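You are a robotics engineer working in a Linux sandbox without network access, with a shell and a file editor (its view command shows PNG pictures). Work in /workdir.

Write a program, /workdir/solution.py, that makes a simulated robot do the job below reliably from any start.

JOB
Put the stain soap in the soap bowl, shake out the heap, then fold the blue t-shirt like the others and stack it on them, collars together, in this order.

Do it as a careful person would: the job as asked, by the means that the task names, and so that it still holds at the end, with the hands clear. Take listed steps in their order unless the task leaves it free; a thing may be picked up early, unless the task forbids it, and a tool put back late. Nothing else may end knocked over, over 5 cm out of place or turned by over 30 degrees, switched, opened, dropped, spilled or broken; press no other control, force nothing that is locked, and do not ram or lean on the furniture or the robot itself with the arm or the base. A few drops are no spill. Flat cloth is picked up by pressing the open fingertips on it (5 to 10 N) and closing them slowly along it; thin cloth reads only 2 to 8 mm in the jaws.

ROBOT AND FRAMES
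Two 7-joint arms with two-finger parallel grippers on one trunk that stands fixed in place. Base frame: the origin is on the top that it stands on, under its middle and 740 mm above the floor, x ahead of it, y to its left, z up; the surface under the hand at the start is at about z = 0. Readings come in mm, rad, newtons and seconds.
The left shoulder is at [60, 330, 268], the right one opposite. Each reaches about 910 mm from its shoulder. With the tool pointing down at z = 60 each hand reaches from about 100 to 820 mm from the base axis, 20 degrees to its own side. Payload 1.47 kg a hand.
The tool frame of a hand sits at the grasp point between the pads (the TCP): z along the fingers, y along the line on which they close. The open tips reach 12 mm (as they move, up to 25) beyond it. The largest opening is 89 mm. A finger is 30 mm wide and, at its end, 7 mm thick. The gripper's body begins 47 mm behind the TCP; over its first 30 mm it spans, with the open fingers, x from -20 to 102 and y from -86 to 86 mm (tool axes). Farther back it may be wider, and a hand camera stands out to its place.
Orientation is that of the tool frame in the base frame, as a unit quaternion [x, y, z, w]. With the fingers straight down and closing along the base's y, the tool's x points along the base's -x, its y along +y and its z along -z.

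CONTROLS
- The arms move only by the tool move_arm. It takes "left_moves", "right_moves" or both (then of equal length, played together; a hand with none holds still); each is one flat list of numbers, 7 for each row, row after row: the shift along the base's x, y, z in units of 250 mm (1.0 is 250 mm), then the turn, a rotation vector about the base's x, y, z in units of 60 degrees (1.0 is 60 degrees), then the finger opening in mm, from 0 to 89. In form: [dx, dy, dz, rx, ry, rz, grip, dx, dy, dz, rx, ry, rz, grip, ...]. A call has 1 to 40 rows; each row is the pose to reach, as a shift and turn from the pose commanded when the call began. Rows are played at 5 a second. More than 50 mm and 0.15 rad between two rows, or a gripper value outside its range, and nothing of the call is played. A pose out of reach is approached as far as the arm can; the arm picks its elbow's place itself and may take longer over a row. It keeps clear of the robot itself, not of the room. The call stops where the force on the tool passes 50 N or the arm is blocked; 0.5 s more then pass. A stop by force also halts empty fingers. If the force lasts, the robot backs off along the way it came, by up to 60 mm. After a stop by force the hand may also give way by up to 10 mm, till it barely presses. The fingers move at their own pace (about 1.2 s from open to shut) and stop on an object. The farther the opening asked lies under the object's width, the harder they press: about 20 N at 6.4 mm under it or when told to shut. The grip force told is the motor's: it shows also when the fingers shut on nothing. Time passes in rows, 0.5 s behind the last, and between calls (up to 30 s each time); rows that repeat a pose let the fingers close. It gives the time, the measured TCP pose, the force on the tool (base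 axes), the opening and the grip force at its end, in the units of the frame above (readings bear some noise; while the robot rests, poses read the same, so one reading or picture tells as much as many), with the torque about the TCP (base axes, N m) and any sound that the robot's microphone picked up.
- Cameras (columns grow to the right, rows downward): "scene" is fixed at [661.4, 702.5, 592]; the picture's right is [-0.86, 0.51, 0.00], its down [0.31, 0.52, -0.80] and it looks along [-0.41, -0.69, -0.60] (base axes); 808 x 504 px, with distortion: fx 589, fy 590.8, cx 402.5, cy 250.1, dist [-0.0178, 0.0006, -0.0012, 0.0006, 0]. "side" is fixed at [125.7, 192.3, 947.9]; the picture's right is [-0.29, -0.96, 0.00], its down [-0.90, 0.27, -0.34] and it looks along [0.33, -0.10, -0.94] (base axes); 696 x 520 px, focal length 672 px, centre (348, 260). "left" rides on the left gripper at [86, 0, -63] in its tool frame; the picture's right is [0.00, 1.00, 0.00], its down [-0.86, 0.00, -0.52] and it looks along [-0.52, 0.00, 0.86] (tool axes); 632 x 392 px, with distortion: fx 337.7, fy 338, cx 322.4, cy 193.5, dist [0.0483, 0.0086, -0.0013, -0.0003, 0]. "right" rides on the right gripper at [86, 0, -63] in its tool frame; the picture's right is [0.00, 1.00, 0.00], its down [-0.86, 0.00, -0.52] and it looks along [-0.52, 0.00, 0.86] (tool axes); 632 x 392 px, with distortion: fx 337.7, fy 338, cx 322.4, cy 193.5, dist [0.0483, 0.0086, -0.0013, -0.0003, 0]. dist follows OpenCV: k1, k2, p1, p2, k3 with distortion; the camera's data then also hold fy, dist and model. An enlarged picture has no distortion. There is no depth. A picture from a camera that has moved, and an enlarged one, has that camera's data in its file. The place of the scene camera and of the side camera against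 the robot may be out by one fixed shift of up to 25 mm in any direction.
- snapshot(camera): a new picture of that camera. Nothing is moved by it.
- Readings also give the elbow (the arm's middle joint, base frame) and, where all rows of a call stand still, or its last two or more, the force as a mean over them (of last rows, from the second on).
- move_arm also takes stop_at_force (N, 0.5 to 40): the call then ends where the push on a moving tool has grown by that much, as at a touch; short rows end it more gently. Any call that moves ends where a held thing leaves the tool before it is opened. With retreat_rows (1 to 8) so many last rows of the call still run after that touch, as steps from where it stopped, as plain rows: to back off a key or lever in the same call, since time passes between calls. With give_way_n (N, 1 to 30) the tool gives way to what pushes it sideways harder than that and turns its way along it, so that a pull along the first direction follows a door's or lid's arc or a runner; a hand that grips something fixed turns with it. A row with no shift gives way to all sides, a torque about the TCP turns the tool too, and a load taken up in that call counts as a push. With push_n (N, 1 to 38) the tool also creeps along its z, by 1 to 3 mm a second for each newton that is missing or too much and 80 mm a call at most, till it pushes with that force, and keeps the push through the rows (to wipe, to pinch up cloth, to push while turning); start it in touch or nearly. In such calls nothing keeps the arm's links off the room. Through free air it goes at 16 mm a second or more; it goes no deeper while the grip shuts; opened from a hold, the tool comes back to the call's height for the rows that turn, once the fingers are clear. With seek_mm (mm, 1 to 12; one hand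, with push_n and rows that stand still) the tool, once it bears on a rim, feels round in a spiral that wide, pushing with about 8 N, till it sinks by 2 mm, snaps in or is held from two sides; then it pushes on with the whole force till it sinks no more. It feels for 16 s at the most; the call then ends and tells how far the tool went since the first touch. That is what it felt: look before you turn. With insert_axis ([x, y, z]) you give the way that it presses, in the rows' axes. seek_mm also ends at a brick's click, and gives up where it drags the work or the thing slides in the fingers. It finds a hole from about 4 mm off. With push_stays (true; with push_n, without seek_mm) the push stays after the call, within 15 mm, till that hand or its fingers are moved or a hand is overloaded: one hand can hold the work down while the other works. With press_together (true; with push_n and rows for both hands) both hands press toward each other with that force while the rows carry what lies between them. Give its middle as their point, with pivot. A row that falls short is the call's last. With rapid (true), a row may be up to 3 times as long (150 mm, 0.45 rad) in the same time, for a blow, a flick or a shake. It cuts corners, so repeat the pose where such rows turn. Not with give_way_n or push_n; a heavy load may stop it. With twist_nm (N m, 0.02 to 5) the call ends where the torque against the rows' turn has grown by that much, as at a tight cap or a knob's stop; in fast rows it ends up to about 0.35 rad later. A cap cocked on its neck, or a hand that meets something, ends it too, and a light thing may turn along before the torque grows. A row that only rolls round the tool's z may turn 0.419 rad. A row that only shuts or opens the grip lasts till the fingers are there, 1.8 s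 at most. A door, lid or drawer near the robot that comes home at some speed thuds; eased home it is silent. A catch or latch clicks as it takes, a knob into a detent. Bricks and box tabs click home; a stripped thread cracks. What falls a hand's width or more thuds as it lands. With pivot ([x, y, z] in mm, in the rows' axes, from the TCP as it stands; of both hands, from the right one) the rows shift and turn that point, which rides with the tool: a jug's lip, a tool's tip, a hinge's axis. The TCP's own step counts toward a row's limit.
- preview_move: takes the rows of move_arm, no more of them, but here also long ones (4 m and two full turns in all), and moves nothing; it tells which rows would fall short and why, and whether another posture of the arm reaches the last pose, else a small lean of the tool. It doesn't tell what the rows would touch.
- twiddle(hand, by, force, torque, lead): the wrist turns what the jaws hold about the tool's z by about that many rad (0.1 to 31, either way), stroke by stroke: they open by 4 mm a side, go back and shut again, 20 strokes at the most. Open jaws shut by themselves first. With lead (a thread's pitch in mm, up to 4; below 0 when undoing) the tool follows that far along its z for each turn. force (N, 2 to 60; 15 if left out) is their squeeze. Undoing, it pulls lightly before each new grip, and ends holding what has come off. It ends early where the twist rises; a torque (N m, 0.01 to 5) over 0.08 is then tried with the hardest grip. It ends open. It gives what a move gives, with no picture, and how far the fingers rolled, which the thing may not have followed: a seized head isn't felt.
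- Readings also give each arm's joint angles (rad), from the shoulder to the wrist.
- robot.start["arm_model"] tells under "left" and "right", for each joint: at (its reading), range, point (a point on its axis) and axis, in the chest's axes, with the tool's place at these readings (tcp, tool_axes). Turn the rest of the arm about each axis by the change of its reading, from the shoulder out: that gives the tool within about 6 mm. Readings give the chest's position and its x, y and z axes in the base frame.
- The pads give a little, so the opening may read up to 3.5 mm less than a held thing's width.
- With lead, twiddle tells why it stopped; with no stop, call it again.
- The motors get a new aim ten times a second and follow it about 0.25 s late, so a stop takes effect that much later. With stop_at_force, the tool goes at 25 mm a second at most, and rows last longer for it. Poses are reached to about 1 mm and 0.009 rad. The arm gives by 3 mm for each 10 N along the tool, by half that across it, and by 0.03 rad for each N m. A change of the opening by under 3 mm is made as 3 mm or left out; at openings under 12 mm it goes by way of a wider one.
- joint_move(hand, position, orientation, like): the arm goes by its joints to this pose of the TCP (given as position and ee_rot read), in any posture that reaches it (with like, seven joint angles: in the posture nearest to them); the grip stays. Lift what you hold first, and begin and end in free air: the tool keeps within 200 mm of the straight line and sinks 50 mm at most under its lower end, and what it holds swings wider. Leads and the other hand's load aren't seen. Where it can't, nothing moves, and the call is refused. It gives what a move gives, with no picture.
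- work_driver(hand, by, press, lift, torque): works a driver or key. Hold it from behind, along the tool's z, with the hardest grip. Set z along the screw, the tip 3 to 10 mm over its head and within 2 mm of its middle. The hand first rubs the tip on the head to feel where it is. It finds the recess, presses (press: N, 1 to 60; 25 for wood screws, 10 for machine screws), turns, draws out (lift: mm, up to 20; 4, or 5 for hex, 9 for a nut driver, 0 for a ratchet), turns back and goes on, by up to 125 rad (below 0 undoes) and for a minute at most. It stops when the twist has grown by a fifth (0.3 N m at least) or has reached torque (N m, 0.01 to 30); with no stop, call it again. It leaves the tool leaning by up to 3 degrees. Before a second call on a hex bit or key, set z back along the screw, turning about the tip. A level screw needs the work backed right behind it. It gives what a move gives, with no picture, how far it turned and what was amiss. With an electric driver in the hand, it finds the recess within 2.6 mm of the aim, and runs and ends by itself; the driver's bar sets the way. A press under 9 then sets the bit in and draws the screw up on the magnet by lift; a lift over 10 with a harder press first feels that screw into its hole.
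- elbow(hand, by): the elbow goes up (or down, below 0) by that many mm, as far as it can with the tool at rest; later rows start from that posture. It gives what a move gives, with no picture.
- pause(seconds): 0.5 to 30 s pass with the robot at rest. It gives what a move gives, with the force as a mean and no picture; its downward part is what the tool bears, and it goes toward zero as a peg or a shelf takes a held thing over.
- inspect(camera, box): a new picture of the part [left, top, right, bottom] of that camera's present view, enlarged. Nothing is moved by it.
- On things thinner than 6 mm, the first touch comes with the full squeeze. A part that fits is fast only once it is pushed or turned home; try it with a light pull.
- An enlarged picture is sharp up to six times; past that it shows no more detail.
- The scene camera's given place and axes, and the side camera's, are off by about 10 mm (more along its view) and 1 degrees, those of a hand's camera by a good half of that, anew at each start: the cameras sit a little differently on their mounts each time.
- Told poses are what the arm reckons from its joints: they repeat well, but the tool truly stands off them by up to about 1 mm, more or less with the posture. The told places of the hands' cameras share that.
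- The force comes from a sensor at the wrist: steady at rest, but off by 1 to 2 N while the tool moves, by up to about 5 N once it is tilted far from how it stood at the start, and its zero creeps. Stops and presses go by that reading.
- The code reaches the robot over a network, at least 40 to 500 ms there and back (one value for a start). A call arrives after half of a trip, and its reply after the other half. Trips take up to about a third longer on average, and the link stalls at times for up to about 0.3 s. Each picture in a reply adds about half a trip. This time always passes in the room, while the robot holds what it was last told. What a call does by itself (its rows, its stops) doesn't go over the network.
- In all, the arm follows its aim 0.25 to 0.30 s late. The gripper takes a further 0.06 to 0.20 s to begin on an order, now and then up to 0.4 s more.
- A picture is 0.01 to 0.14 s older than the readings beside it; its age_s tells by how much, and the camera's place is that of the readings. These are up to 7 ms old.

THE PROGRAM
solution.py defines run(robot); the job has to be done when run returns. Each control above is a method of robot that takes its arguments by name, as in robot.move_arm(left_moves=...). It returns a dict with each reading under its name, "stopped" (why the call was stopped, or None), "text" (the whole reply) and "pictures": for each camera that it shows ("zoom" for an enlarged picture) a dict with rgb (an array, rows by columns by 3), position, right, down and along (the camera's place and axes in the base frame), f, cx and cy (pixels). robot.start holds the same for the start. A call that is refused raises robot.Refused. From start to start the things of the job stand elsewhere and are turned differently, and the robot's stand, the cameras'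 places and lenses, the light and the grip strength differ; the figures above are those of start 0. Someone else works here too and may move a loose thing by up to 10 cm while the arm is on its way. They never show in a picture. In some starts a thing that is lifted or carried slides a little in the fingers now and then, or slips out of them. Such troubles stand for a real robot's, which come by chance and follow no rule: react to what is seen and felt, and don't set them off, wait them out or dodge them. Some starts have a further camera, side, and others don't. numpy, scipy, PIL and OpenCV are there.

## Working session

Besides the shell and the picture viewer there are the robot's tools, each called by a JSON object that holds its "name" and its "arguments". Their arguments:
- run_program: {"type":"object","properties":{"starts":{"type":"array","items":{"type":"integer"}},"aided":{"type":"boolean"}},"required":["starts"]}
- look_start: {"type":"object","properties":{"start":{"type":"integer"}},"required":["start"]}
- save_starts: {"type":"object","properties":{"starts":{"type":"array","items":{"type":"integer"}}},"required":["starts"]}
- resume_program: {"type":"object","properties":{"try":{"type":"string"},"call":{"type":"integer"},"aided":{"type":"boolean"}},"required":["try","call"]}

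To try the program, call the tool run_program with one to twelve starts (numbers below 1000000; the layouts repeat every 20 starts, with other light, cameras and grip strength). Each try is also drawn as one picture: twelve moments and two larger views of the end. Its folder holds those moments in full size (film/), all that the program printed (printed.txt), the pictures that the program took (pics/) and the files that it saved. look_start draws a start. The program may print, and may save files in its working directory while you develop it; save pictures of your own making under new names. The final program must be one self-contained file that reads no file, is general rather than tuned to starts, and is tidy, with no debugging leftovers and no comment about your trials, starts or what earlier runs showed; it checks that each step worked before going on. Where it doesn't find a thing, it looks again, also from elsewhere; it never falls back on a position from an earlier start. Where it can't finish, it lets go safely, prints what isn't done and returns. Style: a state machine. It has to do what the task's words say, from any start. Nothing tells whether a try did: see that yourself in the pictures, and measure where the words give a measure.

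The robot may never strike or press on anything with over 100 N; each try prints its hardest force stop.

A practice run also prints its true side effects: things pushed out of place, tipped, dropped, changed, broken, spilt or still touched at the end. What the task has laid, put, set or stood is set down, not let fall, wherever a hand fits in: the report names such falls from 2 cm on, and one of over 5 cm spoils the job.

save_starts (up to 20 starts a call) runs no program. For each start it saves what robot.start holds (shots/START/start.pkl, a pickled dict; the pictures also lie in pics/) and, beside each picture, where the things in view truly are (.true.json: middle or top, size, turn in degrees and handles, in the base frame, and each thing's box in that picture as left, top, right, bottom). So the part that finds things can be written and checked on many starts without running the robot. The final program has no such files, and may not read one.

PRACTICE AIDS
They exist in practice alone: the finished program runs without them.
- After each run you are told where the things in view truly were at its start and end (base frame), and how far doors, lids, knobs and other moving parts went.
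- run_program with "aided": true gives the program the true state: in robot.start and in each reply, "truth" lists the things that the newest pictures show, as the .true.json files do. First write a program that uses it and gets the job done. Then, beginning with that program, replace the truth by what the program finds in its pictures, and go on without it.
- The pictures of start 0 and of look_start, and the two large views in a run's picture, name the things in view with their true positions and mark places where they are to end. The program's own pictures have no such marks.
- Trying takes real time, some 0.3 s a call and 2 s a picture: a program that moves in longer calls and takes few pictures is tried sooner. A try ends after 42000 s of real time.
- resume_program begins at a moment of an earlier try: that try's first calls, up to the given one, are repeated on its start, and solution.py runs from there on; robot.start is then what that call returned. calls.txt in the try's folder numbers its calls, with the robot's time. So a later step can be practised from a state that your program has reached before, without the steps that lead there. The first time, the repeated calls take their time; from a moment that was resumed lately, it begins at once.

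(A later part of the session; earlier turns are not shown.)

View /workdir/view/a.png

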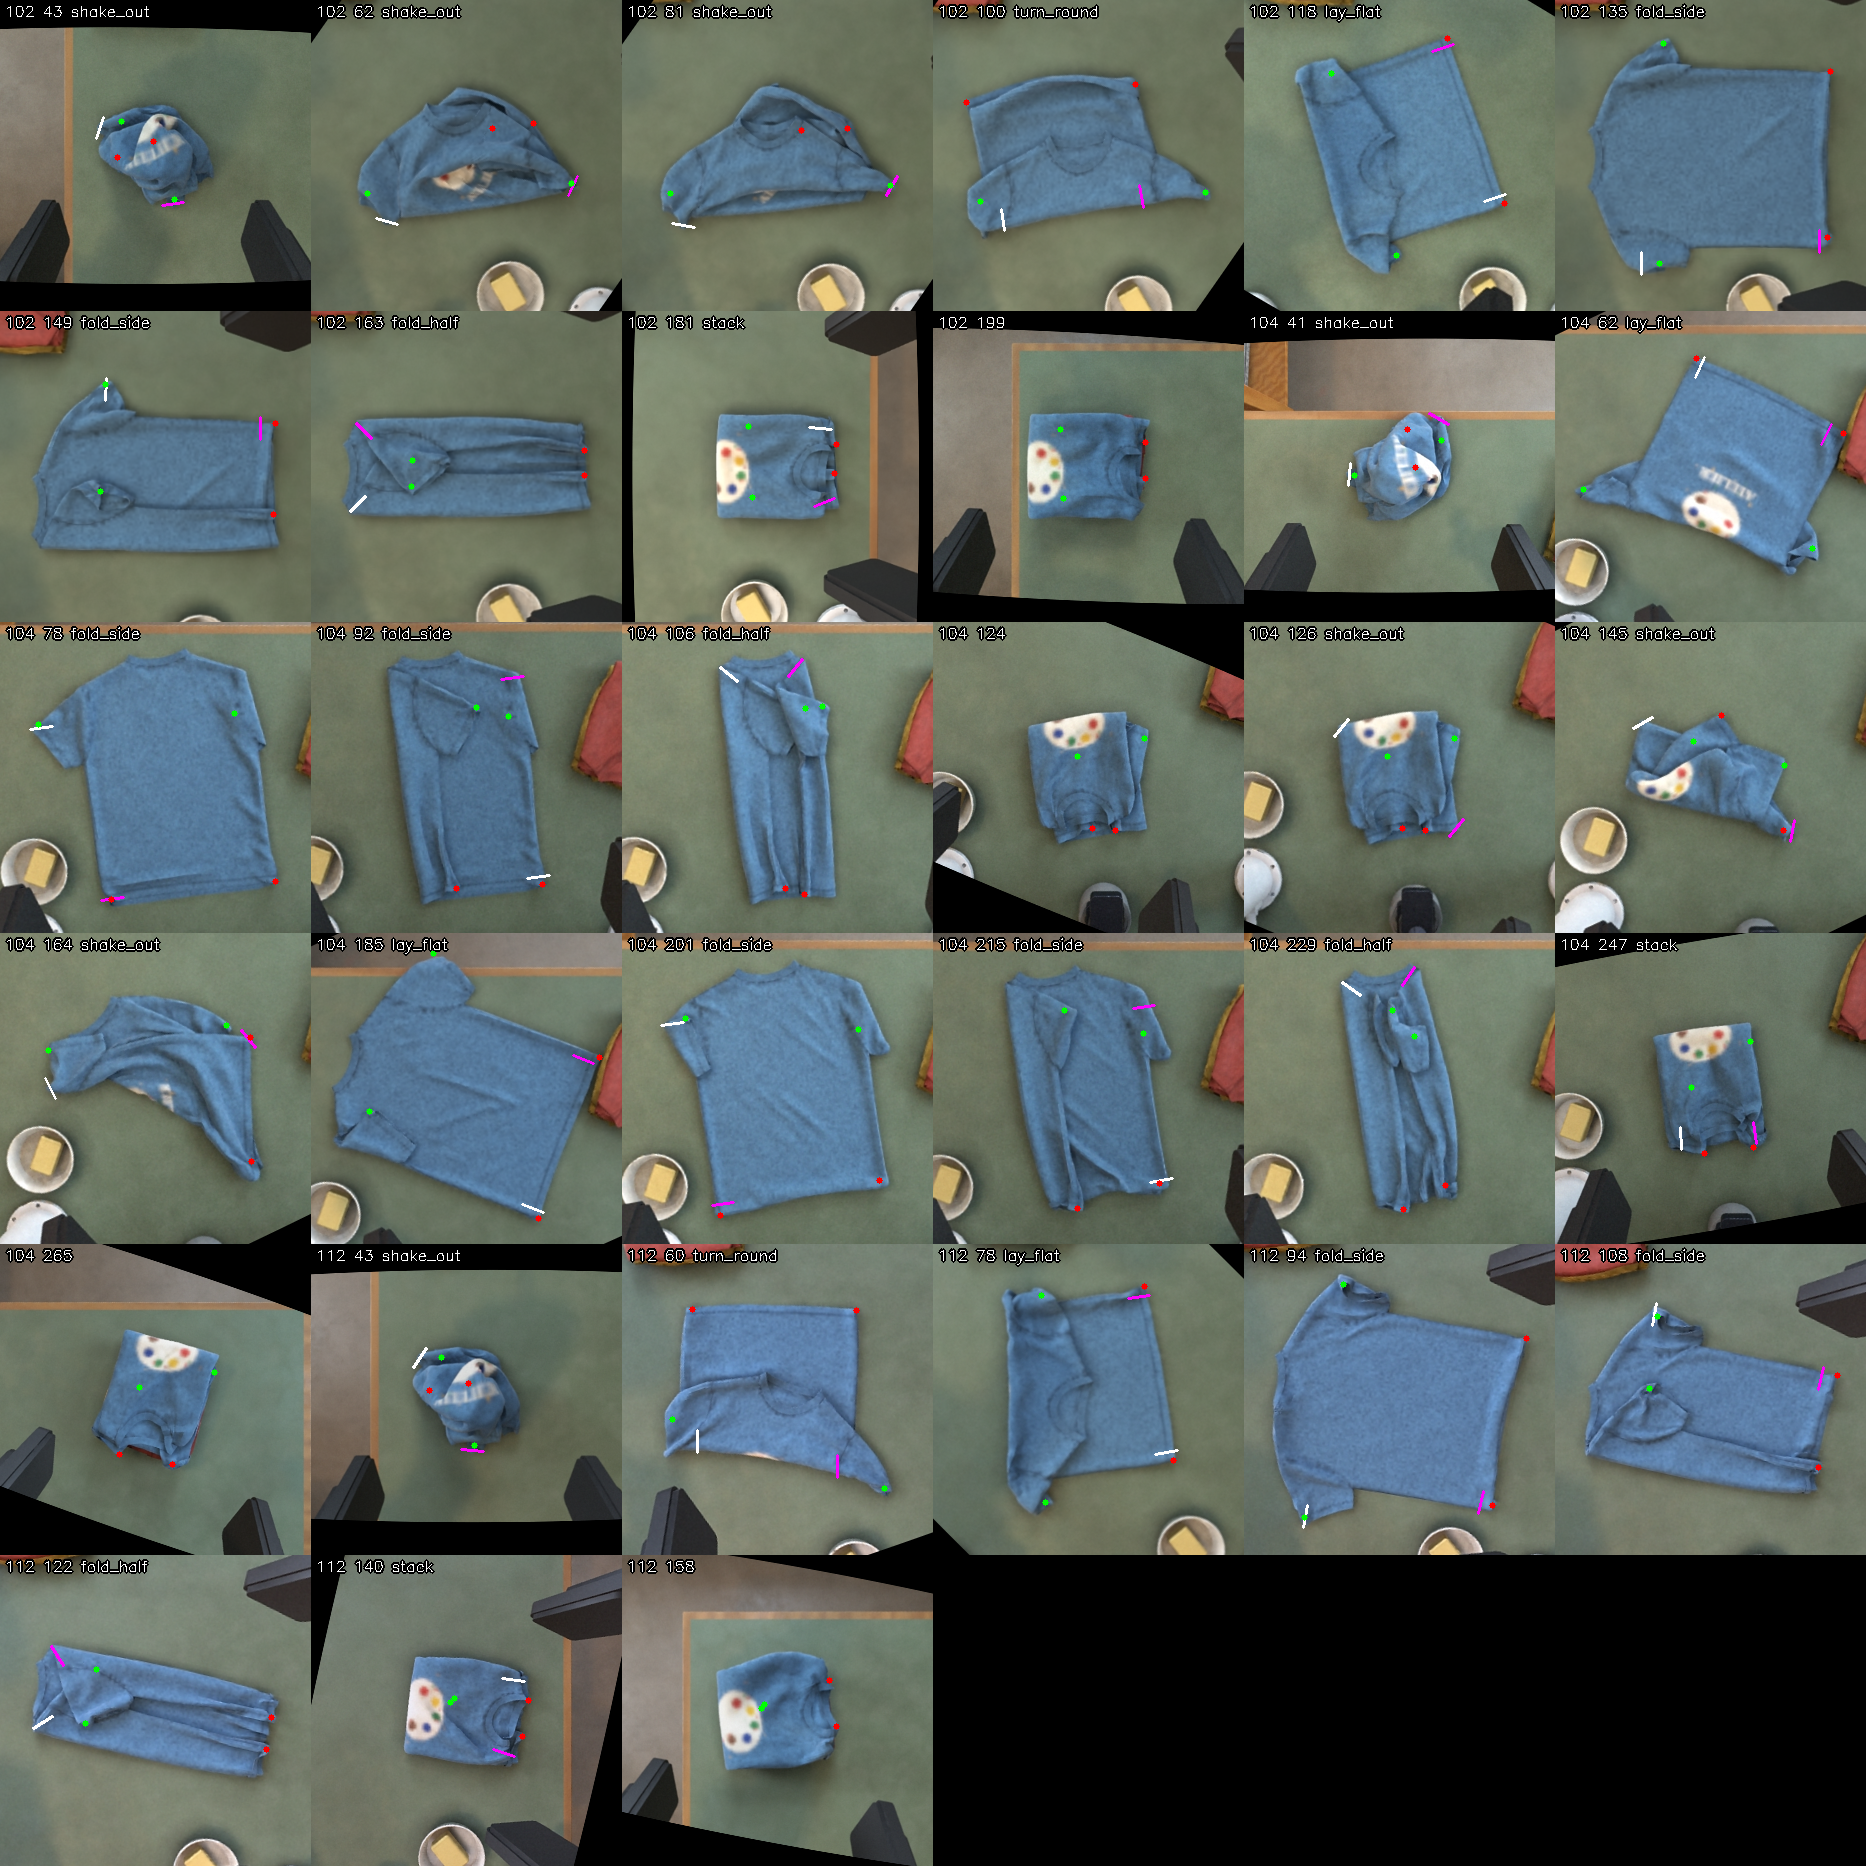

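```bash
cd /workdir && ls && wc -l src/*.py && cat tools/build.sh && cat src/a_motion.py
```

```text
__pycache__
dev
pics
runs
shots
solution.py
src
src_011
src_013
src_015
start0
tools
view
   353 src/a_motion.py
   295 src/b_sight.py
   111 src/c_cloth.py
   214 src/d_hands.py
    80 src/dev_log.py
    22 src/dev_resume.py
   187 src/e4.py
    11 src/e5.py
   433 src/e_job.py
     5 src/v009.py
    15 src/v011.py
     7 src/v015.py
     9 src/v016.py
    13 src/vdry.py
     7 src/x1.py
     8 src/x2.py
    21 src/x3.py
  1791 total
#!/bin/sh
# build.sh [variant]: joins the sources; with a variant, the development layer too
cd /workdir/src; cat a_motion.py b_sight.py c_cloth.py d_hands.py e_job.py > ../solution.py
[ -n "$1" ] && cat dev_log.py $1.py >> ../solution.py
wc -l ../solution.py
import collections
import itertools

import cv2
import numpy as np
from scipy import ndimage
from scipy.optimize import least_squares
from scipy.spatial.transform import Rotation as Rot

HANDS = ('left', 'right')
OTHER = {'left': 'right', 'right': 'left'}
SIDE = {'left': 1, 'right': -1}
TIP = 24.0                      # the shut fingertips reach this far beyond the TCP
DOWN = Rot.from_quat([1, 0, 0, 0])
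SOAP = (70.0, 45.0, 25.0)
BOWL_RADIUS, BOWL_HEIGHT = 63.0, 35.0
PILE_HEIGHT = 41.0
HEM = 345.0                     # the t-shirt is about this wide
CLEAR = 38.0                    # a pinch keeps this far from the bowl and the pile


class Trouble(Exception):
    """A step went wrong in a way that calls for letting go and looking again."""


def unit(degrees):
    return np.array([np.cos(np.radians(degrees)), np.sin(np.radians(degrees))])


def heading(v):
    return float(np.degrees(np.arctan2(v[1], v[0])))


def wrap(angle, period=360.0):
    return (angle + period / 2) % period - period / 2


def norm(v):
    return np.linalg.norm(v, axis=-1)


def at(xy, z):
    return np.array([xy[0], xy[1], z], float)


def tool(camera, lean=0.0, toward=None):
    """Fingers down with the hand camera on the side `camera`, then leaning to the heading `toward`."""
    axis = at(unit((camera if toward is None else toward) - 90), 0)
    return Rot.from_rotvec(np.radians(lean) * axis) * Rot.from_euler('z', camera, degrees=True) * DOWN


def tcp_of(pose):
    return pose[0] - TIP * pose[1].apply([0, 0, 1])


def between(a, b, share):
    turn = (b[1] * a[1].inv()).as_rotvec()
    return a[0] + share * (b[0] - a[0]), Rot.from_rotvec(share * turn) * a[1]


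class Arm:
    """Kinematics of one arm, for many postures at once."""

    def __init__(self, model, chest):
        self.zero = np.array(model['at'])
        self.limits = np.array(model['range'])
        self.points = np.array(model['point']) + chest
        self.axes = np.array(model['axis']) / norm(np.array(model['axis']))[:, None]
        self.tcp = np.array(model['tcp']) + chest
        self.frame = Rot.from_matrix(np.array(model['tool_axes']).T).as_matrix()
        self.skew = [np.cross(np.eye(3), a) for a in self.axes]
        self.base = self.points[0, :2]

    def forward(self, q):
        turn, shift = np.tile(np.eye(3), (len(q), 1, 1)), np.zeros((len(q), 3))
        points, axes = [], []
        for i, k in enumerate(self.skew):
            points.append(turn @ self.points[i] + shift)
            axes.append(turn @ self.axes[i])
            a = (q[:, i] - self.zero[i])[:, None, None]
            turn = turn @ (np.eye(3) + np.sin(a) * k + (1 - np.cos(a)) * (k @ k))
            shift = points[-1] - turn @ self.points[i]
        return turn @ self.tcp + shift, turn @ self.frame, np.stack(points, 1), np.stack(axes, 1)

    def inverse(self, q, tcp, frame, steps, freedom=(1, 1, .4, 1, 1, 1, 1)):
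        """Damped least squares from q; gives the postures and what is left of the error."""
        weight = np.array(freedom)
        for step in range(steps + 1):
            t, m, points, axes = self.forward(q)
            error = np.c_[(tcp - t) / 300, Rot.from_matrix(frame @ m.transpose(0, 2, 1)).as_rotvec()]
            if step == steps:
                return q, norm(error)
            jac = np.concatenate([np.cross(axes, t[:, None] - points) / 300, axes], 2) * weight[:, None] ** .5
            gain = np.linalg.solve(jac.transpose(0, 2, 1) @ jac + 5e-4 * np.eye(6), error[..., None])
            dq = (jac @ gain)[..., 0] * weight ** .5
            q = np.clip(q + dq / np.maximum(1, abs(dq).max(1, keepdims=True) / .4), *self.limits.T)

    def posture(self, tcp, frame):
        """The elbow-up posture for each pose."""
        out = tcp[:, :2] - self.base
        bearing = np.arctan2(out[:, 1], out[:, 0])
        spin = np.arctan2(frame[:, 1, 0], frame[:, 0, 0]) - bearing
        q = np.tile([0, 0, 0, 1.9, 0, 1.2, 0], (len(tcp), 1))
        axes = self.forward(q[:1])[3][0]
        q[:, 0] = bearing * np.sign(axes[0, 2])
        q[:, 6] = wrap(spin, 2 * np.pi) * np.sign(axes[6, 2])
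        return self.inverse(q, tcp, frame, 12, (1, 1, .02, 1, 1, 1, 1))

    def balls(self, q):
        """The arm as balls (x, y, z, radius): column, upper arm, forearm, wrist, gripper and camera."""
        t, m, p, _ = self.forward(q)
        y, z = m[:, :, 1], m[:, :, 2]
        camera = t + m @ [86, 0, -70]
        rods = [(p[:, 0] - [0, 0, 230], p[:, 0], 95, 4), (p[:, 0], p[:, 2], 60, 5), (p[:, 3], p[:, 4], 55, 6),
                (p[:, 4] + 20 * z, t - 180 * z, 50, 2), (t - 150 * z, t - 85 * z, 44, 2),
                (t - 55 * z - 42 * y, t - 55 * z + 42 * y, 26, 3), (camera, camera, 24, 1), (t - 15 * z, t, 20, 2)]
        return np.stack([np.c_[a + k * (b - a), np.full(len(q), r)]
                         for a, b, r, n in rods for k in np.linspace(0, 1, n)], 1)

    def follow(self, paths, counts):
        """Tracks paths of fingertip poses; gives for each its first posture, its strain and its balls."""
        tips = np.array([[p[0] for p in path] for path in paths])
        turns = [Rot.concatenate([path[k][1] for path in paths]) for k in range(len(paths[0]))]
        frame = turns[0].as_matrix()
        q, miss = self.posture(tips[:, 0] - TIP * frame[:, :, 2], frame)
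        postures, jump = [q], np.zeros(len(paths))
        for k, count in enumerate(counts):
            turn = (turns[k + 1] * turns[k].inv()).as_rotvec()
            for share in np.arange(1, count + 1) / count:
                frame = (Rot.from_rotvec(share * turn) * turns[k]).as_matrix()
                tip = tips[:, k] + share * (tips[:, k + 1] - tips[:, k])
                q, error = self.inverse(q, tip - TIP * frame[:, :, 2], frame, 4)
                miss, jump = np.maximum(miss, error), np.maximum(jump, abs(q - postures[-1]).max(1))
                postures.append(q)
        q = np.stack(postures, 1)
        balls = self.balls(q.reshape(-1, 7)).reshape(*q.shape[:2], -1, 4)
        over = lambda x: np.maximum(x, 0).reshape(len(paths), -1).max(1)
        room = np.minimum(q - self.limits[:, 0], self.limits[:, 1] - q)
        hand, links = balls[:, :, 15:], balls[:, :, 9:17]
        strain = (2000 * over(miss - .004) + 30 * over(jump - .6) + 100 * over(.12 - room) + 30 * over(1.0 - q[..., 3])
                  + 20 * over(.45 - abs(q[..., 5])) + 5 * over(abs(q[..., 6]) - 2.4)
                  + over(90 + links[..., 3] - links[..., 2]) / 5 + over(38 - hand[:, :, :-2, 2])
                  + over(85 + hand[..., 3] - norm(hand[..., :2] - self.base) - np.maximum(hand[..., 2] - 330, 0)) / 2
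                  + over(85 + balls[:, :, 9:, 3] - norm(balls[:, :, 9:, :2])) / 2)
        return q[:, 0], strain, balls


def gap(a, b):
    """Least distance between two arms' balls that move in step."""
    return (norm(a[..., :, None, :3] - b[..., None, :, :3]) - a[..., :, None, 3] - b[..., None, :, 3]).min()


class Option:
    """One way for a hand to do a step: a path of fingertip poses, its cost and the choices behind it."""

    def __init__(self, path, cost=0.0, **choices):
        self.path, self.cost, self.posture = path, cost, None
        self.__dict__.update(choices)


class Plan:
    """The options chosen for the working hands, and where an idle hand waits."""

    def __init__(self, options, idle, cost, choice=None):
        self.options, self.idle, self.cost, self.choice = options, idle, cost, choice
        self.hands = list(options)

    def part(self, first, last=None):
        return {hand: option.path[first:last] for hand, option in self.options.items()}


def cheapest(plans):
    return min(plans, key=lambda plan: plan.cost, default=Plan({}, {}, np.inf))


class Rig:
    """The two arms, moved by fingertip poses."""

    def __init__(self, robot):
        self.robot, self.last = robot, robot.start
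        chest = np.array(robot.start['chest position'])
        self.arms = {h: Arm(robot.start['arm_model'][h], chest) for h in HANDS}
        self.pose = {h: self.measured(h) for h in HANDS}
        self.grip = {h: min(89.0, round(self.opening(h))) for h in HANDS}
        self.obstacles = []                         # each is a function for the distance from its outline, and its height

    def measured(self, hand):
        turn = Rot.from_quat(self.last[hand + '_ee_rot'])
        return np.array(self.last[hand + '_position']) + TIP * turn.apply([0, 0, 1]), turn

    def opening(self, hand):
        return self.last[hand + '_opening']

    def force(self, hand):
        return np.array(self.last[hand + '_force'])

    def joints(self, hand):
        return np.array(self.last[hand + '_joint angles'])

    @staticmethod
    def rest_pose(hand, aside=False):
        if aside:
            return np.array([250.0, 540.0 * SIDE[hand], 400.0]), tool(45 * SIDE[hand], 10)
        return np.array([330.0, 390.0 * SIDE[hand], 380.0]), tool(10 * SIDE[hand], 10)

    def choose(self, options):
        """The cheapest Plan whose options are in reach and keep the arms clear of each other."""
        paths = [o.path for group in options.values() for o in group]
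        tips = np.array([[p[0] for p in path] for path in paths])
        turns = [Rot.concatenate([path[k][1] for path in paths]) for k in range(tips.shape[1])]
        counts = [int(max(norm(tips[:, k + 1] - tips[:, k]).max() / 90,
                          (turns[k + 1] * turns[k].inv()).magnitude().max() / .35)) + 1 for k in range(len(turns) - 1)]
        ranked = []
        for hand in HANDS:
            group = options.get(hand) or [Option([self.rest_pose(hand, aside)], float(aside)) for aside in (False, True)]
            postures, strain, balls = self.arms[hand].follow([o.path for o in group], counts if hand in options else [])
            total, low = strain + [o.cost for o in group], balls[:, :, 17:]
            for outside, height in self.obstacles:
                room = np.hypot(np.maximum(outside(low[..., :2]), 0), np.maximum(low[..., 2] - height, 0)) - low[..., 3]
                total += 4 * np.maximum(CLEAR - 24 - room.min((1, 2)), 0)
            ranked.append([(total[i], group[i], postures[i], balls[i].astype(np.float32)) for i in np.argsort(total)[:14]])
        best, best_cost = None, np.inf
        for left, right in sorted(itertools.product(*ranked), key=lambda pair: pair[0][0] + pair[1][0]):
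            cost = left[0] + right[0]
            if cost >= best_cost:
                break
            cost += max(0, 60 - gap(left[3], right[3])) ** 2 / 70
            if cost < best_cost:
                best, best_cost = dict(zip(HANDS, (left, right))), cost
        for _, option, posture, _ in best.values():
            option.posture = posture
        return Plan({h: best[h][1] for h in options}, {h: best[h][1] for h in HANDS if h not in options}, best_cost, options)

    def assign(self, jobs, options):
        """Deals the jobs out to the hands in the cheapest way; options(hand, job) lists the ways to do one."""
        return cheapest(self.choose({hand: options(hand, job) for hand, job in zip(order, jobs)})
                        for order in itertools.permutations(HANDS, len(jobs)))

    def refine(self, plan, option, spread):
        """Improves a plan by trying options near its own; option(hand, x) makes one from a vector of numbers."""
        rng = np.random.default_rng(0)
        for scale in np.geomspace(1.3, .4, 12):
            steps = lambda: scale * spread * rng.normal(size=(13, len(spread))) * (rng.random((13, len(spread))) < .4)
            plan = self.choose({h: [o] + [option(h, o.x + step) for step in steps()] for h, o in plan.options.items()})
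        return plan

    def rows(self, hand, steps):
        tcp, turn = tcp_of(self.pose[hand]), self.pose[hand][1]
        return [float(v) for pose, grip in steps
                for v in (*(tcp_of(pose) - tcp) / 250, *(pose[1] * turn.inv()).as_rotvec() / (np.pi / 3), grip)]

    def play(self, plan, **how):
        """Plays rows of (pose, opening) for one or both hands; raises Trouble where they fall short."""
        total = len(next(iter(plan.values())))
        size = -(-total // -(-total // 40))
        touching = 'push_n' in how or 'stop_at_force' in how
        for first in range(0, total, size):
            part = {hand: steps[first:first + size] for hand, steps in plan.items()}
            try:
                self.last = self.robot.move_arm(**{h + '_moves': self.rows(h, s) for h, s in part.items()}, **how)
            except self.robot.Refused as refusal:
                raise Trouble(str(refusal))
            short = False
            for hand, steps in part.items():
                aim, self.grip[hand] = steps[-1]
                now = self.measured(hand)
                off = norm(now[0] - aim[0]) > 14 or (now[1] * aim[1].inv()).magnitude() > .08
                self.pose[hand] = now if off or touching or self.last['stopped'] else aim
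                short |= off
            if not touching and (short or self.last['stopped']):
                raise Trouble(self.last['stopped'] or 'a move fell short')

    def move(self, paths, grip=None, step=48.0, hold=0, **how):
        """Moves the hands in step through their fingertip poses, by at most `step` mm a row."""
        turn = min(.44, step * .003) if step > 50 else .145
        now, plan = {h: self.pose[h] for h in paths}, {h: [] for h in paths}
        grips = {h: self.grip[h] if grip is None else grip for h in paths}
        for aims in zip(*paths.values()):
            aims = dict(zip(paths, aims))
            count = 1
            for hand, aim in aims.items():
                angle = (aim[1] * now[hand][1].inv()).magnitude()
                count = max(count, int((norm(aim[0] - now[hand][0]) + TIP * angle) / step) + 1, int(angle / turn) + 1)
            for hand, aim in aims.items():
                plan[hand] += [(between(now[hand], aim, k / count), grips[hand]) for k in range(1, count + 1)]
            now = aims
        if step > 50:
            how['rapid'] = True
        self.play({h: steps + steps[-1:] * hold for h, steps in plan.items()}, **how)

    def shift(self, hands, by, **how):
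        self.move({h: [(self.pose[h][0] + by, self.pose[h][1])] for h in hands}, **how)

    def set_grip(self, hands, opening):
        self.play({h: [(self.pose[h], opening)] for h in hands})

    def jump(self, hand, pose, posture=None):
        """Goes by the joints to a pose in free air; by rows along the same way where that is refused."""
        arm, tcp = self.arms[hand], tcp_of(pose)
        if posture is None:
            posture = arm.posture(tcp[None], pose[1].as_matrix()[None])[0][0]
        if abs(posture - self.joints(hand)).max() < .25 and norm(pose[0] - self.pose[hand][0]) < 5:
            return
        try:
            self.last = self.robot.joint_move(hand=hand, position=tcp.tolist(), orientation=pose[1].as_quat().tolist(),
                                              like=[float(v) for v in posture])
        except self.robot.Refused:
            tcps, frames, _, _ = arm.forward(np.linspace(self.joints(hand), posture, 8)[1:-1])
            tips = tcps + TIP * frames[:, :, 2]
            tips[:, 2] = np.maximum(tips[:, 2], min(pose[0][2], self.pose[hand][0][2]))
            return self.move({hand: list(zip(tips, Rot.from_matrix(frames))) + [pose]})
        self.pose[hand] = pose
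        if self.last['stopped'] or norm(self.measured(hand)[0] - pose[0]) > 14:
            self.pose[hand] = self.measured(hand)
            raise Trouble(self.last['stopped'] or 'a move fell short')

    def rest(self, hands=HANDS):
        for hand in sorted(hands, key=lambda h: -self.pose[h][0][2]):
            self.jump(hand, self.rest_pose(hand))

    def approach(self, plan, opening):
        """Brings the working hands to their first poses, by way of their own sides, and an idle hand to rest."""
        if len(plan.hands) == 2 or all(self.pose[h][0][2] < 350 for h in HANDS):
            self.rest()
        for hand, option in plan.idle.items():
            if norm(self.pose[OTHER[hand]][0] - option.path[0][0]) < 330:
                self.rest(plan.hands)
            self.jump(hand, option.path[0], option.posture)
        if any(abs(self.grip[h] - opening) > 2 for h in plan.hands):
            self.set_grip(plan.hands, opening)
        for hand, option in plan.options.items():
            self.jump(hand, option.path[0], option.posture)

    def begin(self, plan, opening):
        """Approaches a plan's first poses; takes other options for a hand whose path fails the robot's own preview."""
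        first = plan
        for _ in range(8):
            self.approach(plan, opening)
            rows = {h + '_moves': self.rows(h, [(pose, self.grip[h]) for pose in path]) for h, path in plan.part(1).items()}
            try:
                told = self.robot.preview_move(**rows)['text']
            except self.robot.Refused:
                return plan
            short = [hand for hand in plan.hands if hand + ' hand would fall short' in told]
            if not short:
                return plan
            for hand in short:
                plan.options[hand].cost += 100
            plan = self.choose(plan.choice)
            if plan.cost > first.cost + 40:
                break
        self.approach(first, opening)
        return first
```

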